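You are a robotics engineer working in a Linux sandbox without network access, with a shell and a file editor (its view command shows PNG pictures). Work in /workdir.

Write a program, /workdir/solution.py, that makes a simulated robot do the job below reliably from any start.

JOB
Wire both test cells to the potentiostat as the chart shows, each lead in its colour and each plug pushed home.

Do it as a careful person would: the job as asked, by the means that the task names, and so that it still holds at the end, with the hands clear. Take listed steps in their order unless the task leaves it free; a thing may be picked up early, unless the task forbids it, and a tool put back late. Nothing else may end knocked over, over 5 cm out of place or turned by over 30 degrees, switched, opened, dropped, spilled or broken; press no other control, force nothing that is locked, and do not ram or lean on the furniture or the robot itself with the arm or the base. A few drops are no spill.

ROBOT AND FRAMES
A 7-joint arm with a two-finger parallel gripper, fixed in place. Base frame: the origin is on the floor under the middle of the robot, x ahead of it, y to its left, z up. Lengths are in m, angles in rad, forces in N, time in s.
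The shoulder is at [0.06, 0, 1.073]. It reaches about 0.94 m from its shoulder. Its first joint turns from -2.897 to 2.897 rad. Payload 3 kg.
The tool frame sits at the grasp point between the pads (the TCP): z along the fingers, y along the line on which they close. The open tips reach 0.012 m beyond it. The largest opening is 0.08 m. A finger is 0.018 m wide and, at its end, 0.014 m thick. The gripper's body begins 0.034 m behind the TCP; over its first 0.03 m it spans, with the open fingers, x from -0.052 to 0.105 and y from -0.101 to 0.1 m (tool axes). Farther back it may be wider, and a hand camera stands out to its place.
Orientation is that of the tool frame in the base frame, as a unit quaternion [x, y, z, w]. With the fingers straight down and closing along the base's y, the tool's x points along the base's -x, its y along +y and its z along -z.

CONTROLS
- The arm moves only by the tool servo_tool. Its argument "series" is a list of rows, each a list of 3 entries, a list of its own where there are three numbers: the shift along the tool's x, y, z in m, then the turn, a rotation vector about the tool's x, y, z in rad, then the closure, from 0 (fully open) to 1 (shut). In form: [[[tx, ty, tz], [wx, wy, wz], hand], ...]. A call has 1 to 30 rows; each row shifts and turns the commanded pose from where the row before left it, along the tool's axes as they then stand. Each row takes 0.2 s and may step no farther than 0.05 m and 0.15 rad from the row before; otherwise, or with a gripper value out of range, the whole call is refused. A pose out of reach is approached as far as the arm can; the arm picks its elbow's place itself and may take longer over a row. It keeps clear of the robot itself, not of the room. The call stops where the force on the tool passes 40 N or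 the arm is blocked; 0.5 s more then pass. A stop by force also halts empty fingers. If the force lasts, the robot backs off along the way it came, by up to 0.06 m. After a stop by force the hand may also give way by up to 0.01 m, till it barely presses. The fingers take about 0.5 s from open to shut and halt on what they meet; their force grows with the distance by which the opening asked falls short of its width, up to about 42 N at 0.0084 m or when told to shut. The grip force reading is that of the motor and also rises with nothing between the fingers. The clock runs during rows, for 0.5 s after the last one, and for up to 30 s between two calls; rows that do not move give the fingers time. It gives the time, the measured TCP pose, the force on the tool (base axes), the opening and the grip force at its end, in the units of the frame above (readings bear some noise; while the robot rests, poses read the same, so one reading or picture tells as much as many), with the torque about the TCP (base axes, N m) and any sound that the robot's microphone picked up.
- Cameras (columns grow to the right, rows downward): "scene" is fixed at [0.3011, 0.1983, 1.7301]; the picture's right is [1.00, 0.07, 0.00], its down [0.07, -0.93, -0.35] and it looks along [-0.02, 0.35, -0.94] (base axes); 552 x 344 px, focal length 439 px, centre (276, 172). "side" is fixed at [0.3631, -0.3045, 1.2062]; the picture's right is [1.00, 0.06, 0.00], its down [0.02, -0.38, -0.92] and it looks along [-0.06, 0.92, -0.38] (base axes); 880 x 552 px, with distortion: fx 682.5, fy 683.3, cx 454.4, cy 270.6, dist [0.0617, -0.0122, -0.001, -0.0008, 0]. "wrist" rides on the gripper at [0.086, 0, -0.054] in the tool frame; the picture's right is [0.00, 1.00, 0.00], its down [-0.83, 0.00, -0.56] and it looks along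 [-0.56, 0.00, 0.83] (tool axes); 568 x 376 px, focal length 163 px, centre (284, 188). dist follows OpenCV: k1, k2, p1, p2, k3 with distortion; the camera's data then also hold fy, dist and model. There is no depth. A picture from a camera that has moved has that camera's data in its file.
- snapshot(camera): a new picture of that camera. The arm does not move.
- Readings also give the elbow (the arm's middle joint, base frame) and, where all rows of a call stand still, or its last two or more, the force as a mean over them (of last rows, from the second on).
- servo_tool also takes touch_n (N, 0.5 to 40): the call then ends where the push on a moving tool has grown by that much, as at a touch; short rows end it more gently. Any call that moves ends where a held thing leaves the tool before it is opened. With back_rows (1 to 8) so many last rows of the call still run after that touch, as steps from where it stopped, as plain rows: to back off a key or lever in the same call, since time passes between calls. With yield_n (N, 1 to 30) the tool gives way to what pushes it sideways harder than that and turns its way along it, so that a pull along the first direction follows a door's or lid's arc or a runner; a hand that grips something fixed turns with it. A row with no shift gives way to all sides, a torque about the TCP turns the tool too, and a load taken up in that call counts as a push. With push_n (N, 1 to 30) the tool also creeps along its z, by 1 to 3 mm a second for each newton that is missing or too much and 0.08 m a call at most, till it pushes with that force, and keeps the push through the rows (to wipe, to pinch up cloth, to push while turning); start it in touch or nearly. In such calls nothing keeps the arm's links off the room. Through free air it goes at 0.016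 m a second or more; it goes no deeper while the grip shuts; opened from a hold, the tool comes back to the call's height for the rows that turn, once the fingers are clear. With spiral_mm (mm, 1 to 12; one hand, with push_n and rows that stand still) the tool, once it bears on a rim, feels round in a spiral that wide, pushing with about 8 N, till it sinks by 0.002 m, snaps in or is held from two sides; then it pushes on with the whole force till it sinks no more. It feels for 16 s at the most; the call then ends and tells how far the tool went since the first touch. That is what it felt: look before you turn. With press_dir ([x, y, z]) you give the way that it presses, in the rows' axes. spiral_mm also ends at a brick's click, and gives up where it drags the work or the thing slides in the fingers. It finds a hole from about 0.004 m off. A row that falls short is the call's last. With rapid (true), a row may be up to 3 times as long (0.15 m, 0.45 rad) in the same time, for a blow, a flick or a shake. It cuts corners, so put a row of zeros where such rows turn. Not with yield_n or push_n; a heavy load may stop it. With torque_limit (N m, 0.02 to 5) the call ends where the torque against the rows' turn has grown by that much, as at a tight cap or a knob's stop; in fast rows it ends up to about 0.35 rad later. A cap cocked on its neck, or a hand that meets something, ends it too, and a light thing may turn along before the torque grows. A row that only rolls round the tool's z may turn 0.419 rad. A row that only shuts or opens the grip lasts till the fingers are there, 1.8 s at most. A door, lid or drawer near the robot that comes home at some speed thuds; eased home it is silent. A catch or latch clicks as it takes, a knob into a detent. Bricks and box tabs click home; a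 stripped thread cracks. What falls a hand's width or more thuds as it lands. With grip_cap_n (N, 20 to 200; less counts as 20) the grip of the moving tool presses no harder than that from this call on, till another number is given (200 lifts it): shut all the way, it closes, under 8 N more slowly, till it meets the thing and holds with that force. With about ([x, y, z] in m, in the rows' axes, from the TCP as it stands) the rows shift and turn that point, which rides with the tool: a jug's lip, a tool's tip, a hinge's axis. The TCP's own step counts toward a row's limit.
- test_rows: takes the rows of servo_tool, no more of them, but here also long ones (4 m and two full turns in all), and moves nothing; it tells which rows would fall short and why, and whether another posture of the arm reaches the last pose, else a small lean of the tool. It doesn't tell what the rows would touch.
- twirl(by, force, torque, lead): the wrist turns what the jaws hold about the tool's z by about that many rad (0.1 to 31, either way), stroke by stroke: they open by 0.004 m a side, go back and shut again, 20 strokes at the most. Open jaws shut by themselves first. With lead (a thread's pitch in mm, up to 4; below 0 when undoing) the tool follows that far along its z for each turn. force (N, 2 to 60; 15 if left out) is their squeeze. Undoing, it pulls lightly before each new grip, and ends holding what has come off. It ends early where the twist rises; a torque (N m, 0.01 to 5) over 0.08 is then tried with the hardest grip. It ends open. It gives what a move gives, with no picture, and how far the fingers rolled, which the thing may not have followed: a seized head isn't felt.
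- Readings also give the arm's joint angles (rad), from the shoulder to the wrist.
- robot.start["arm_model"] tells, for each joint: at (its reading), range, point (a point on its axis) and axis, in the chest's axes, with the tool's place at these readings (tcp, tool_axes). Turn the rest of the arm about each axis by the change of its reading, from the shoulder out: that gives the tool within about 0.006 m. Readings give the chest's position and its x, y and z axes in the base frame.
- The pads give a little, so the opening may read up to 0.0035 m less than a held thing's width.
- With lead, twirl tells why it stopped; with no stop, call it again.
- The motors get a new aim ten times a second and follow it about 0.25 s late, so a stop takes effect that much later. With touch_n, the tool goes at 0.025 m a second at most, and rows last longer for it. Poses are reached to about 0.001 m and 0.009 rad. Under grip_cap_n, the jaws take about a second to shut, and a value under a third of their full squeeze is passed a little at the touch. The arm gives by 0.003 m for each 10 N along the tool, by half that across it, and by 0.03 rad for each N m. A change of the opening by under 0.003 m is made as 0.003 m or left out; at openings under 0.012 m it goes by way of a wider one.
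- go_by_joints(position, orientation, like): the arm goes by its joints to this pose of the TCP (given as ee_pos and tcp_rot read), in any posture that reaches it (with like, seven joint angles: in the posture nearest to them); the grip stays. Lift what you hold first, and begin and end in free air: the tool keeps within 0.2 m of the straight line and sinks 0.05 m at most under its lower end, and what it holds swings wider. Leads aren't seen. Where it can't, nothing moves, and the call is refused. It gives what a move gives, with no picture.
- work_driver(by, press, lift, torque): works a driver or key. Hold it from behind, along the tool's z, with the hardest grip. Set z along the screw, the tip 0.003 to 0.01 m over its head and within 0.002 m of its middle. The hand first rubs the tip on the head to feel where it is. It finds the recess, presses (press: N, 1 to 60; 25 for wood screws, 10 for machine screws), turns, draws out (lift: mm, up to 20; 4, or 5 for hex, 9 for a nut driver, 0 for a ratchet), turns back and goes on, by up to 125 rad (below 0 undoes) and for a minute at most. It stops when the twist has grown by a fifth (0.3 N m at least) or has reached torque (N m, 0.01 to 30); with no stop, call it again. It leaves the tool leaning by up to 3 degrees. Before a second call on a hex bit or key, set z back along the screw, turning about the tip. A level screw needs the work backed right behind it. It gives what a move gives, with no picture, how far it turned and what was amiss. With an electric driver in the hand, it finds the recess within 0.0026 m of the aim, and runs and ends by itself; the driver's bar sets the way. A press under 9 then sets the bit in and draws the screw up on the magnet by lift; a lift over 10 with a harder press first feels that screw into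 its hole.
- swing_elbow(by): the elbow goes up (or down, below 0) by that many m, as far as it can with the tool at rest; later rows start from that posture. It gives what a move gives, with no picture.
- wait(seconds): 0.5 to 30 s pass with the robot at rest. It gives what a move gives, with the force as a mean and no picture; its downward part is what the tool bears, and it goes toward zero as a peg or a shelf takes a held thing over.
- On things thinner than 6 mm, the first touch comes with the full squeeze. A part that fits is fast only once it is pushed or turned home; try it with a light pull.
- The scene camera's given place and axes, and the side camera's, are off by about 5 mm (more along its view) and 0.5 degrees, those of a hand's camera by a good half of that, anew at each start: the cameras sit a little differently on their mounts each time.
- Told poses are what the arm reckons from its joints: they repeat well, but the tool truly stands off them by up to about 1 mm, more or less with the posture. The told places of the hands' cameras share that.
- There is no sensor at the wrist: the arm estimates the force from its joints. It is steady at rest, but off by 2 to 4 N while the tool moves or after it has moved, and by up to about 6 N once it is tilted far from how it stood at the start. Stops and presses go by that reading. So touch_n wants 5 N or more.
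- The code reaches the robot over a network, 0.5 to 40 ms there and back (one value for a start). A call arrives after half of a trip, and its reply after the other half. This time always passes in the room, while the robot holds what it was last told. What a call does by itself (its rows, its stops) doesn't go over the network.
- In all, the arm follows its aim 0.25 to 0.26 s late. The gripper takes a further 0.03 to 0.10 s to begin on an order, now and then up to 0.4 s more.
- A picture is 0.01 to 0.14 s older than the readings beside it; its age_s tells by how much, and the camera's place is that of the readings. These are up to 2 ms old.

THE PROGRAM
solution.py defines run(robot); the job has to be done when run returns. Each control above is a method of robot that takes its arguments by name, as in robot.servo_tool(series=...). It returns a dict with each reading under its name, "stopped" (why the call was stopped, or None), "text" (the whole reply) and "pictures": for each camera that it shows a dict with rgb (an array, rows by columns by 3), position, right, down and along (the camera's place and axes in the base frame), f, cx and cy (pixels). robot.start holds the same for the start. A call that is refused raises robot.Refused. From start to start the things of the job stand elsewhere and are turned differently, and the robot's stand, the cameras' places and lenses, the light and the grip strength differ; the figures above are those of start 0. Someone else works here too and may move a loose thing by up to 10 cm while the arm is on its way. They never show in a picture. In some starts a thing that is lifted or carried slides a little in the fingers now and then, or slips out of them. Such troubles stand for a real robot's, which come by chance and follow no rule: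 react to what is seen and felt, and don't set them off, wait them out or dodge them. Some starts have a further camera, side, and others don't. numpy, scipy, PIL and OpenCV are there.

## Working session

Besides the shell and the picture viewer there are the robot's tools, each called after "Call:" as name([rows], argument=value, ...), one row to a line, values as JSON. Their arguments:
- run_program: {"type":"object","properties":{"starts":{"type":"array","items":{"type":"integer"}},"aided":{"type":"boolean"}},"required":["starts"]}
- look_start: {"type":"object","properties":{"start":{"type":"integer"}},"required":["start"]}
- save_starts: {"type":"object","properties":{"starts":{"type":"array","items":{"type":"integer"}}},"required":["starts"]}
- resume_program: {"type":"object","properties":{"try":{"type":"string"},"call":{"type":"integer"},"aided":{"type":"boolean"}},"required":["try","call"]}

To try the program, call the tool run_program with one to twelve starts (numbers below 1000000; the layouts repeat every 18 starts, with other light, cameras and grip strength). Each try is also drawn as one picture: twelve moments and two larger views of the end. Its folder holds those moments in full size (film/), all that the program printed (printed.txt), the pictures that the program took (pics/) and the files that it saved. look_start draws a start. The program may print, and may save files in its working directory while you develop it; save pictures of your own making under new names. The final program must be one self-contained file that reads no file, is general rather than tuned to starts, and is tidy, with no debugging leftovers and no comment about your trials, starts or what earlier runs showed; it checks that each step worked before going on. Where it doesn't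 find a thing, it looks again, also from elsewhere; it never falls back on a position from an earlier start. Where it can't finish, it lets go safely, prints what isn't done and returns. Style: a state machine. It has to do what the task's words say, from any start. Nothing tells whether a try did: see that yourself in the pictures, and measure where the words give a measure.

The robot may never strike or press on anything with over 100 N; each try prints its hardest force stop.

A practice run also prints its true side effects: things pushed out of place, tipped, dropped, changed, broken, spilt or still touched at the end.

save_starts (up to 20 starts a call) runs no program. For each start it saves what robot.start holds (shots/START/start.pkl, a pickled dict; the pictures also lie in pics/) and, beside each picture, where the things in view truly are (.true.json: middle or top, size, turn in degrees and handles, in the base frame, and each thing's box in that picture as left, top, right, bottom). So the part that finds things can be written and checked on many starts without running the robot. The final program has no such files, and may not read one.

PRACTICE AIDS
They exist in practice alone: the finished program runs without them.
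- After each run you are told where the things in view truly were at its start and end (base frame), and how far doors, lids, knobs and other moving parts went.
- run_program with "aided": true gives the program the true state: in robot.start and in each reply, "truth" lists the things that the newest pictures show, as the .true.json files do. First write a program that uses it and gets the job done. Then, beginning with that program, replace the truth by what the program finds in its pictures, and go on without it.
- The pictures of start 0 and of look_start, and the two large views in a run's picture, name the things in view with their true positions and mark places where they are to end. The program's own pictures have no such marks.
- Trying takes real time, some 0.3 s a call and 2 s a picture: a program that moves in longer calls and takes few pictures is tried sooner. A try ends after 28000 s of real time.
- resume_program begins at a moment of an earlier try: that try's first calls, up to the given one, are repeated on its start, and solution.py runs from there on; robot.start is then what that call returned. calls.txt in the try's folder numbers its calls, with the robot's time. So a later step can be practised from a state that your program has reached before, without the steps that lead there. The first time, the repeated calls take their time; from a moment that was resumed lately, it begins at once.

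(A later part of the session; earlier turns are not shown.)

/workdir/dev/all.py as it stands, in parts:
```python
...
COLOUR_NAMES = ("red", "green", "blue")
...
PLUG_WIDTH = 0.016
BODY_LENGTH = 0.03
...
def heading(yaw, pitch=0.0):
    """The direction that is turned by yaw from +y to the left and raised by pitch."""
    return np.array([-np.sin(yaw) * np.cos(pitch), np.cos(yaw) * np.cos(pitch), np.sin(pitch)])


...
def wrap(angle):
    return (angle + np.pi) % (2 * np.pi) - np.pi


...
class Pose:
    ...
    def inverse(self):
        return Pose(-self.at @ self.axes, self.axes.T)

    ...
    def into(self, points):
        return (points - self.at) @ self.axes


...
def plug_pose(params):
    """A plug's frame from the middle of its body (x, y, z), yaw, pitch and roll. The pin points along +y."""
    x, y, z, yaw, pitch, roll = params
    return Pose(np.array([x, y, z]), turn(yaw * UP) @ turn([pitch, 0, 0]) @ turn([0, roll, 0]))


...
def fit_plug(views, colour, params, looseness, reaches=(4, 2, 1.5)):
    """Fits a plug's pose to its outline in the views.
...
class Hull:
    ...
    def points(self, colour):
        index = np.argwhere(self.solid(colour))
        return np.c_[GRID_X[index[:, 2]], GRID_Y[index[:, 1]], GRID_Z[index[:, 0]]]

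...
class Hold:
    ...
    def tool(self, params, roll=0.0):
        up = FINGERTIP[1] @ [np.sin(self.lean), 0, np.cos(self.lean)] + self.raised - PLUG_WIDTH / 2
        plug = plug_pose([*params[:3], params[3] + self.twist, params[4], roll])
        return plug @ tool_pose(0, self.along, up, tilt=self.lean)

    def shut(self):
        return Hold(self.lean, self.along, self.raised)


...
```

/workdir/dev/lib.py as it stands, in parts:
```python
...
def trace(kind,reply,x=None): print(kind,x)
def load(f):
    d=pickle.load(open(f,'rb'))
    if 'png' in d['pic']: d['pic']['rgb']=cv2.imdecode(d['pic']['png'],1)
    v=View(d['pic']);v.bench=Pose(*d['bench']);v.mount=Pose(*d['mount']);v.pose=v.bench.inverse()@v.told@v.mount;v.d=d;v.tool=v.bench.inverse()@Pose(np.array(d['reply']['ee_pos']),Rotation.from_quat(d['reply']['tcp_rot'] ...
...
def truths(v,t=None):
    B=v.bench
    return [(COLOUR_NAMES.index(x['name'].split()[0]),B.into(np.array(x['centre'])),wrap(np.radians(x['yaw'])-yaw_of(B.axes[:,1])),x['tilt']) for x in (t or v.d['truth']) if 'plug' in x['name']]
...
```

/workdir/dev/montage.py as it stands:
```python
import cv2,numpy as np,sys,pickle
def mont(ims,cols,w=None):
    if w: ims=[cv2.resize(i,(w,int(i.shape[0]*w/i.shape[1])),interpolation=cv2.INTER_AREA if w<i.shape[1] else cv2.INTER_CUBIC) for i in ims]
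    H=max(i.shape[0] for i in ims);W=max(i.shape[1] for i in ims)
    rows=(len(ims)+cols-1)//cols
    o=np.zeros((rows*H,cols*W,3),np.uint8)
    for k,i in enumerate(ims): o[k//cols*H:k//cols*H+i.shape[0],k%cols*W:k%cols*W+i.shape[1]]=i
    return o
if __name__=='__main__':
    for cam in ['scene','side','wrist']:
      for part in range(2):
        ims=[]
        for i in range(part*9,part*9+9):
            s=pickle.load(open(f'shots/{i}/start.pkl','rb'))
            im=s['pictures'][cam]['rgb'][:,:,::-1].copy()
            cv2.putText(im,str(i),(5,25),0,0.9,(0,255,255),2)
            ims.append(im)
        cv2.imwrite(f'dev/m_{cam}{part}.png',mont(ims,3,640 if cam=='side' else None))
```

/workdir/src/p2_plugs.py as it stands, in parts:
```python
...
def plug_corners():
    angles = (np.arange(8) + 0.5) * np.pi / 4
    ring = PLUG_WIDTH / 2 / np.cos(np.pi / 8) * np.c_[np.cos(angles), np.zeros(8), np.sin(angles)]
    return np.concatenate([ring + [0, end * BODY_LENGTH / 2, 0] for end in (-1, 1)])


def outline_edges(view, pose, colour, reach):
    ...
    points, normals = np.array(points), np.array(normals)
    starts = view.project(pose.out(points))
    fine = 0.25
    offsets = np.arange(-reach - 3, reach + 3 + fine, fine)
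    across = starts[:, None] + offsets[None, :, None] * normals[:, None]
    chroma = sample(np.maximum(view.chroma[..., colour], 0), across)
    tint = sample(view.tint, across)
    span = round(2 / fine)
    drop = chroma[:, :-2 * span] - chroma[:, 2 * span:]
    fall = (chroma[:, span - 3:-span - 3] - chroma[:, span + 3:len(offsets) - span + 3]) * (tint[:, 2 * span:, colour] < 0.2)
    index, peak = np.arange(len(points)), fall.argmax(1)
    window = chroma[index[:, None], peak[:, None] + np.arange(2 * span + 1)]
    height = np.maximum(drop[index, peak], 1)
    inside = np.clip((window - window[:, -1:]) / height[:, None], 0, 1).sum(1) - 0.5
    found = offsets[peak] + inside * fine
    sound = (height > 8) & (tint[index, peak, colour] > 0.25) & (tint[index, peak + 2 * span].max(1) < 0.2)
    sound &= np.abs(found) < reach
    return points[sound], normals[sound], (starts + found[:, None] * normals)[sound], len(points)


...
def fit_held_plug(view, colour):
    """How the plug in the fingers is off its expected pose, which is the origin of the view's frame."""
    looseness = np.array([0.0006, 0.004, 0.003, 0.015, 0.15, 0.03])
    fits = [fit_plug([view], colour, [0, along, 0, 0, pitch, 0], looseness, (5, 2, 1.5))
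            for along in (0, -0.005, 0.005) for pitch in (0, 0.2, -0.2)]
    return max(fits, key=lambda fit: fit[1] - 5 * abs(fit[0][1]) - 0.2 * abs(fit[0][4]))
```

View /workdir/dev/a.png

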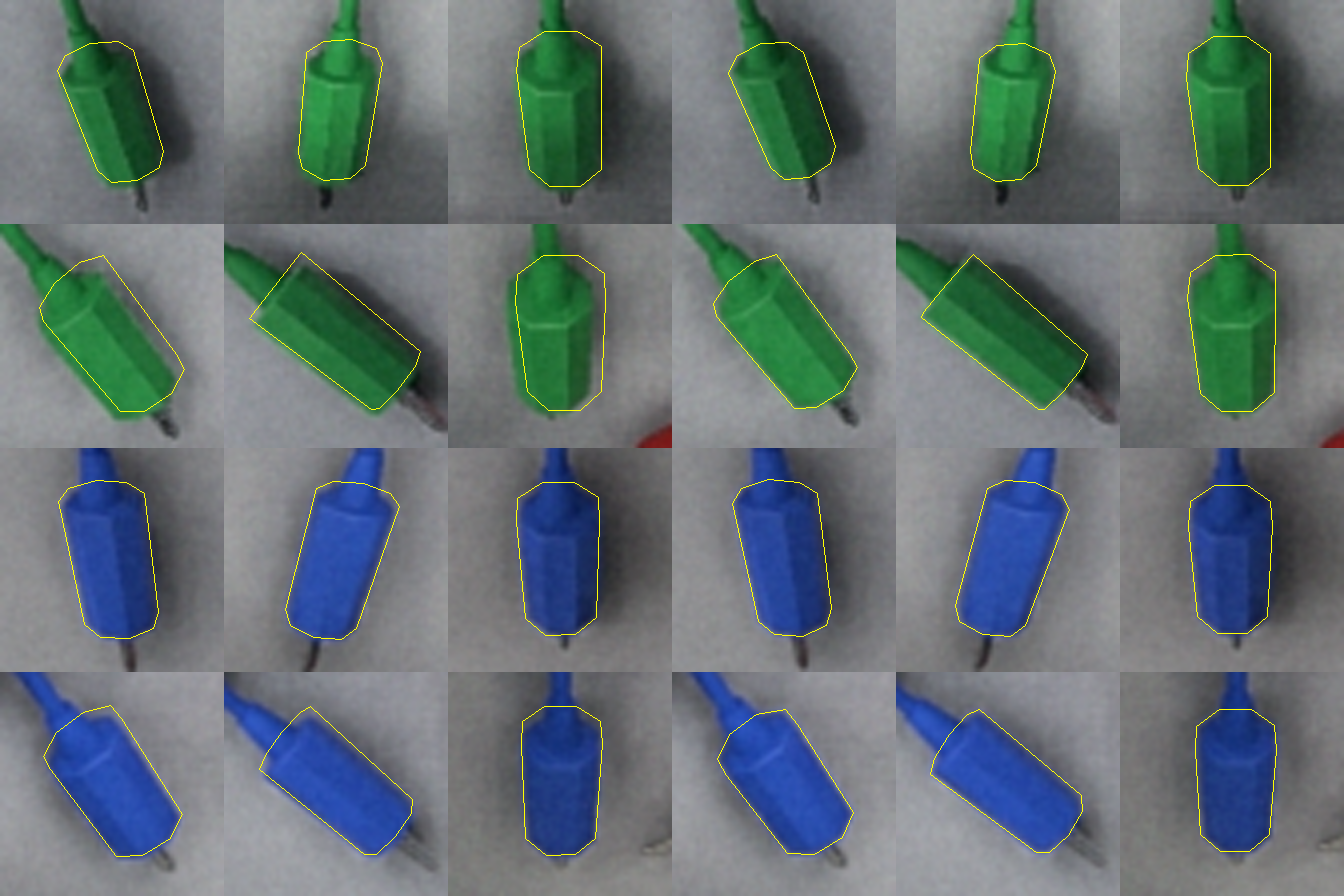

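```bash
cd /workdir/dev; cat > t11.py <<'E'
import lib
from lib import *
import re
D=[]
for run in ['005_start1','005_start2','005_start3']:
  T=open(f'/workdir/runs/{run}/trace.txt').read()
  for k,m in enumerate(re.finditer(r'STATE inspect\n.*?\[(\d+)\] look\n.*?\[(\d+)\] look\n.*?move \(array\(\[(.*?)\]\).*?\[(\d+)\] look',T,re.S)):
    V=[load(f'/workdir/runs/{run}/looks/{int(m[k]):04d}.pkl') for k in (1,2,4)]
    p=np.array(eval(m[3]));tr=truths(V[2])
    t=min(tr,key=lambda t:np.linalg.norm(t[1]-p[:3]))
    if np.linalg.norm(t[1]-p[:3])>.01: continue
    D.append((V,t[0],np.r_[t[1]-.003*heading(t[2]),t[2],0,0]))
print([x for x in D[0][0][2].d['truth'] if 'plug' in x['name']][0])
for L in (.026,.027,.028,.029,.03):
  for W in (.0155,.016):
    lib.BODY_LENGTH=L;lib.PLUG_WIDTH=W;R=[]
    for V,c,tp in D:
        q,sh=fit_plug(V,c,tp,np.array((0.003, 0.003, 0.002, 0.1, 0.1, 0.005)))
        R.append(np.r_[plug_pose(tp).into(q[:3])*1e3,wrap(q[3]-tp[3]),q[4],sh])
    print(L,W,np.mean(R,0),np.std(R,0))
E
python t11.py
```

```text
{'name': 'green plug', 'centre': [0.371, 0.584, 0.743], 'size': [0.016, 0.016, 0.056], 'yaw': -41.0, 'tilt': 90, 'foot_top_z': [0.735, 0.751]}
0.026 0.0155 [ 0.7818  1.7452 -0.4789 -0.0031  0.0639  0.6979] [0.7691 1.405  0.8863 0.0179 0.044  0.0833]
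0.026 0.016 [ 0.7793  2.0457 -0.8653 -0.0038  0.055   0.6862] [0.7898 1.2495 0.8608 0.0137 0.0356 0.0676]
0.027 0.0155 [ 0.7827  1.528  -0.5195 -0.0035  0.0521  0.7364] [0.7677 1.3873 0.8585 0.0148 0.0261 0.0646]
0.027 0.016 [ 0.7697  1.7317 -0.8481 -0.0038  0.0392  0.7161] [0.7841 1.2886 0.8214 0.0109 0.0223 0.0646]
0.028 0.0155 [ 0.7933  1.3384 -0.5206 -0.004   0.0292  0.7754] [0.737  1.0938 0.7869 0.0105 0.0209 0.0691]
0.028 0.016 [ 0.7852  1.4669 -0.7661 -0.004   0.0129  0.7443] [0.7641 1.0488 0.7561 0.0072 0.0188 0.0614]
0.029 0.0155 [ 0.8134  1.1538 -0.4783 -0.0046  0.0058  0.8065] [0.7156 0.9148 0.7012 0.0073 0.0192 0.0739]
0.029 0.016 [ 0.812   1.2824 -0.6814 -0.004  -0.0156  0.7517] [0.7392 0.9215 0.7117 0.0058 0.0231 0.0714]
0.03 0.0155 [ 0.8123  1.0501 -0.4866 -0.0048 -0.0172  0.8013] [0.7024 0.8151 0.6577 0.0063 0.0246 0.0649]
0.03 0.016 [ 0.8125  1.1982 -0.7233 -0.0042 -0.0366  0.7303] [0.7334 0.8592 0.6839 0.0076 0.0343 0.0666]
```

```bash
cd /workdir; python - <<'E'
p='/workdir/src/p2_plugs.py';s=open(p).read()
s=s.replace('''    angles = (np.arange(8) + 0.5) * np.pi / 4
    ring = PLUG_WIDTH / 2 / np.cos(np.pi / 8) * np.c_[np.cos(angles), np.zeros(8), np.sin(angles)]
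    return np.concatenate([ring + [0, end * BODY_LENGTH / 2, 0] for end in (-1, 1)])''','''    """The corners of a plug's eight-sided body, drawn in as far as its colour fades at the edges."""
    fade = 0.0003
    angles = (np.arange(8) + 0.5) * np.pi / 4
    ring = (PLUG_WIDTH / 2 - fade) / np.cos(np.pi / 8) * np.c_[np.cos(angles), np.zeros(8), np.sin(angles)]
    return np.concatenate([ring + [0, end * (BODY_LENGTH / 2 - fade), 0] for end in (-1, 1)])''')
open(p,'w').write(s)
E
cd dev; python - <<'E'
from lib import *
for run,n,c in [('005_start1',94,1),('005_start1',122,1),('005_start3',68,2),('005_start1',39,1),('005_start2',120,2),('005_start2',66,0)]:
    v=load(f'/workdir/runs/{run}/looks/{n:04d}.pkl')
    col=284+int(round(np.average(np.arange(-15,15),weights=np.maximum(v.chroma[250:258,269:299,c],0).sum(0))))
    print(run,n,col);print(' ',v.chroma[252:284,col-2:col+3,c].mean(1).round().astype(int));print(' ',v.rgb[252:284,col-2:col+3,c].mean(1).round().astype(int))
E
```

```text
005_start1 94 277
  [29 31 32 32 32 34 34 35 33 29 25 21 22 21 21 21 22 22 20 16  9  1 -4 -4 -5 -5 -4 -5 -3 -1 -1 -2]
  [ 53  59  62  61  62  65  67  70  79  74  83  80  81  83  85  87  87  89  94  97  45  23  29  82 164 169 161 169 164  71  19  28]
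005_start1 122 278
  [30 33 34 35 35 34 36 36 36 33 29 26 27 28 29 29 28 29 28 28 26 24 24 24 20 20 14  6  0 -3 -1 -2]
  [ 54  64  67  68  66  66  69  77  78  75  73  73  76  77  78  82  83  85  83  82  80  76  76  78  76  81  75  36  24  36  94 158]
005_start3 68 281
  [ 24  25  25  21  17  12   6   3   3   3   1  -3  -4  -4  -4  -3  -5  -6  -8  -9 -10 -11 -11 -10 -11 -12 -11 -12 -14 -12 -11 -11]
  [ 94  96  99  99  88  47  37  82 133 140 150 148 148 146 133 131 129 121 119 120 117 120 132 132 130 131 132 131 131 134 132 133]
005_start1 39 277
  [32 33 32 32 34 35 36 33 31 28 28 27 25 25 24 23 25 23 23 21 19 21 20 20 17 12  4 -1 -1 -3 -4 -4]
  [63 66 63 62 64 70 78 76 77 76 75 74 76 75 73 70 71 72 74 71 70 72 73 74 76 63 32 27 28 27 28 25]
005_start2 120 282
  [85 86 88 90 86 76 68 62 59 58 55 52 50 48 48 46 40 29 21 13  8  7  6  6  6  5  5  5  5  5  5  5]
  [144 144 148 170 157 148 138 132 131 132 129 127 124 123 124 123 112 112 181 212 207 209 212 212 214 212 214 217 220 222 222 223]
005_start2 66 283
  [86 87 87 88 90 90 92 92 96 96 93 86 80 76 74 71 69 66 64 62 62 61 58 50 34 15  2 -1  0  1  0 -1]
  [101 100 101 110 114 116 118 118 122 140 127 131 127 123 122 122 122 120 118 118 118 118 118 115  82  46  36  35  33  33  36  35]
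```

```bash
cd /workdir; python - <<'E'
p='/workdir/src/p2_plugs.py';s=open(p).read()
a=s.index("    drop = chroma[");b=s.index("    return points[sound]")
s=s[:a]+'''    within, beyond = tint[:, :-2 * span, colour], tint[:, 2 * span:].max(2)
    drop = chroma[:, :-2 * span] - chroma[:, 2 * span:]
    edge_like = (within > 0.14) & (beyond < np.minimum(0.45 * within, 0.22)) & (drop > 8)
    fall = chroma[:, span - 3:-span - 3] - chroma[:, span + 3:-span + 3]
    index, peak = np.arange(len(points)), (fall * edge_like).argmax(1)
    window = chroma[index[:, None], peak[:, None] + np.arange(2 * span + 1)]
    filled = np.clip((window - window[:, -1:]) / np.maximum(drop[index, peak], 1)[:, None], 0, 1).sum(1) - 0.5
    found = offsets[peak] + filled * fine
    sound = edge_like[index, peak] & (np.abs(found) < reach)
'''+s[b:]
open(p,'w').write(s)
E
cd dev; cat > t12.py <<'E'
from lib import *
import re
ims=[]
for run in sys.argv[1:]:
  T=open(f'/workdir/runs/{run}/trace.txt').read()
  for m in re.finditer(r'move \(array\(\[(.*?)\]\), \'(\w+).*?(Hold\(.*?\)).*?STATE (sight\n  \[(\d+)\] look\nheld \(array\(\[(.*?)\]\)|survey)',T,re.S):
    if not m[5]: continue
    v=load(f'/workdir/runs/{run}/looks/{int(m[5]):04d}.pkl');c=COLOUR_NAMES.index(m[2]);hold=eval(m[3])
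    E=v.tool@hold.shut().tool(np.zeros(6)).inverse()
    tr=[t for t in truths(v) if np.linalg.norm(t[1]-E.at)<.02]
    v.pose=E.inverse()@v.pose
    q,sh=fit_held_plug(v,c);old=np.array(eval(m[6]))
    print(run,m[5],hold.lean,hold.along,(q*[1e3,1e3,1e3,1,1,1]).round(2),round(sh,2),'old',old[4],'true',tr and ((E.into(tr[0][1])*1e3-[0,3,0]).round(1),round(np.radians(tr[0][3]-90),2)))
E
python t12.py 005_start0 005_start1 005_start2 005_start3
```

```text
005_start0 39 0.25 -0.011 [ 0.02 -0.27  0.7  -0.    0.09 -0.  ] 0.88 old 0.1183 true (array([ 0.3, -3. ,  2.1]), np.float64(0.09))
005_start0 67 0.25 -0.007 [-0.03 -1.51  0.43 -0.    0.01  0.  ] 0.87 old 0.0092 true (array([-0.1, -2.9,  1.6]), np.float64(0.02))
005_start0 95 0.25 -0.011 [-0.04 -0.26 -0.33  0.    0.09  0.  ] 0.88 old 0.1009 true (array([-0.3, -1.9,  0.8]), np.float64(0.1))
005_start0 122 0.25 -0.011 [-0.16 -1.32  0.49  0.    0.06 -0.  ] 0.87 old 0.0707 true (array([-0.3, -3.1,  2.4]), np.float64(0.05))
005_start0 150 0.35 -0.007 [-0.39 -2.21  0.81  0.    0.03  0.  ] 0.91 old 0.043 true (array([-0.6, -3.9,  2.1]), np.float64(0.03))
005_start0 177 0.25 -0.007 [-0.06 -1.2   1.1   0.01  0.04 -0.  ] 0.88 old 0.0539 true (array([ 0. , -3.1,  1.9]), np.float64(0.05))
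005_start0 204 0.25 -0.003 [-0.07 -1.71  1.23 -0.01  0.07  0.  ] 0.9 old 0.0808 true (array([ 0.3, -3.2,  2.5]), np.float64(0.09))
005_start0 231 0.35 -0.011 [ 0.16  6.65 -1.33 -0.01  0.29 -0.  ] 0.82 old 0.319 true (array([-0.5,  4.9,  3. ]), np.float64(0.07))
005_start1 39 0.25 -0.011 [0.55 2.25 0.27 0.01 0.1  0.  ] 0.69 old -0.0447 true (array([-0. , -2.6,  1. ]), np.float64(0.07))
005_start1 67 0.35 -0.007 [ 0.57 -2.25  0.89 -0.    0.09  0.01] 0.68 old 0.0573 true (array([-0.4, -3.2,  0.2]), np.float64(0.1))
005_start1 94 0.35 -0.011 [0.26 1.97 0.94 0.02 0.03 0.02] 0.77 old -0.1978 true (array([-0.5, -2. ,  0.8]), np.float64(0.02))
005_start1 122 0.25 -0.011 [ 0.5   0.13  1.86  0.02  0.07 -0.  ] 0.81 old -0.1871 true (array([-0.2, -3.3,  1.6]), np.float64(0.05))
005_start2 39 0.25 -0.011 [ 1.53  1.38  0.99 -0.01  0.11  0.  ] 0.7 old 0.1213 true (array([ 0.3, -0.5,  1.7]), np.float64(0.09))
005_start2 66 0.25 -0.011 [ 1.64  2.55  1.13 -0.01  0.   -0.  ] 0.77 old 0.0083 true (array([0.7, 1.6, 1.4]), np.float64(0.0))
005_start2 93 0.45 -0.011 [ 1.68 -2.68  2.49 -0.01  0.11 -0.01] 0.66 old 0.1031 true (array([ 1. , -1.7,  2.6]), np.float64(0.07))
005_start2 120 0.35 -0.011 [ 1.04 -4.56  3.96  0.01  0.03  0.02] 0.74 old 0.0404 true (array([-0.1, -2.5,  3.1]), np.float64(0.05))
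005_start2 148 0.25 -0.007 [ 1.44  0.06  2.15 -0.01  0.02 -0.  ] 0.76 old 0.0212 true (array([0.6, 1.2, 2.3]), np.float64(0.02))
005_start2 176 0.25 -0.011 [ 1.01 -1.14  1.82  0.02  0.02 -0.01] 0.82 old 0.0337 true (array([ 0.1, -0.3,  1.3]), np.float64(0.05))
005_start2 204 0.25 -0.011 [ 1.19 -3.08  1.54 -0.    0.09  0.01] 0.75 old 0.0991 true (array([ 0.2, -1.6,  1.9]), np.float64(0.09))
005_start2 231 0.25 -0.003 [ 1.14 -3.4   1.35  0.    0.05  0.  ] 0.89 old 0.0531 true []
005_start2 258 0.35 -0.007 [ 1.2  -1.98  1.11 -0.    0.08  0.  ] 0.89 old 0.0863 true []
005_start3 41 0.25 -0.007 [ 0.25 -3.5   1.7   0.01  0.06 -0.  ] 0.82 old 0.0587 true (array([ 0.4, -1.9,  1.4]), np.float64(0.07))
005_start3 68 0.45 -0.011 [ 0.5  -2.99  0.9   0.01  0.03  0.01] 0.79 old -0.1231 true (array([ 0. , -2.4,  0.7]), np.float64(0.02))
005_start3 96 0.25 -0.011 [ 0.31 -2.55 -0.48 -0.    0.04  0.  ] 0.77 old 0.0434 true (array([-0.3, -2.6, -0.7]), np.float64(0.03))
005_start3 123 0.25 -0.011 [ 0.02 -1.31  2.05  0.01  0.12 -0.  ] 0.85 old 0.1249 true []
005_start3 150 0.25 -0.011 [ 0.25 -0.5   1.12  0.01  0.1  -0.  ] 0.85 old 0.1098 true []
005_start3 177 0.25 -0.003 [ 0.28 -1.42  1.37  0.01  0.05  0.01] 0.81 old 0.0573 true (array([ 0.3, -0. ,  1.3]), np.float64(0.07))
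005_start3 204 0.25 -0.011 [ 0.25 -0.79  1.46  0.01  0.09 -0.  ] 0.92 old 0.0999 true (array([ 0.4, -1.5,  1.9]), np.float64(0.07))
```

```bash
cd /workdir/dev; cat > maps.py <<'E'
import sys,glob,cv2,numpy as np
# usage: maps.py run [first last] 
run=sys.argv[1];fs=sorted(glob.glob(f'/workdir/runs/{run}/maps/*.png'))
if len(sys.argv)>2: fs=fs[int(sys.argv[2]):int(sys.argv[3]) or None]
ims=[]
for f in fs:
    im=cv2.imread(f)[:300,20:900];im=cv2.resize(im,None,fx=.75,fy=.75,interpolation=cv2.INTER_AREA);cv2.putText(im,f[-8:-4],(2,215),0,.5,(0,0,0),1);im[-1]=0;im[:,-1]=0;ims.append(im)
while len(ims)%2: ims.append(ims[0]*0)
cv2.imwrite('/workdir/dev/a.png',np.vstack([np.hstack(ims[i:i+2]) for i in range(0,len(ims),2)]))
E
python maps.py 005_start3
```

```text
(no output)
```

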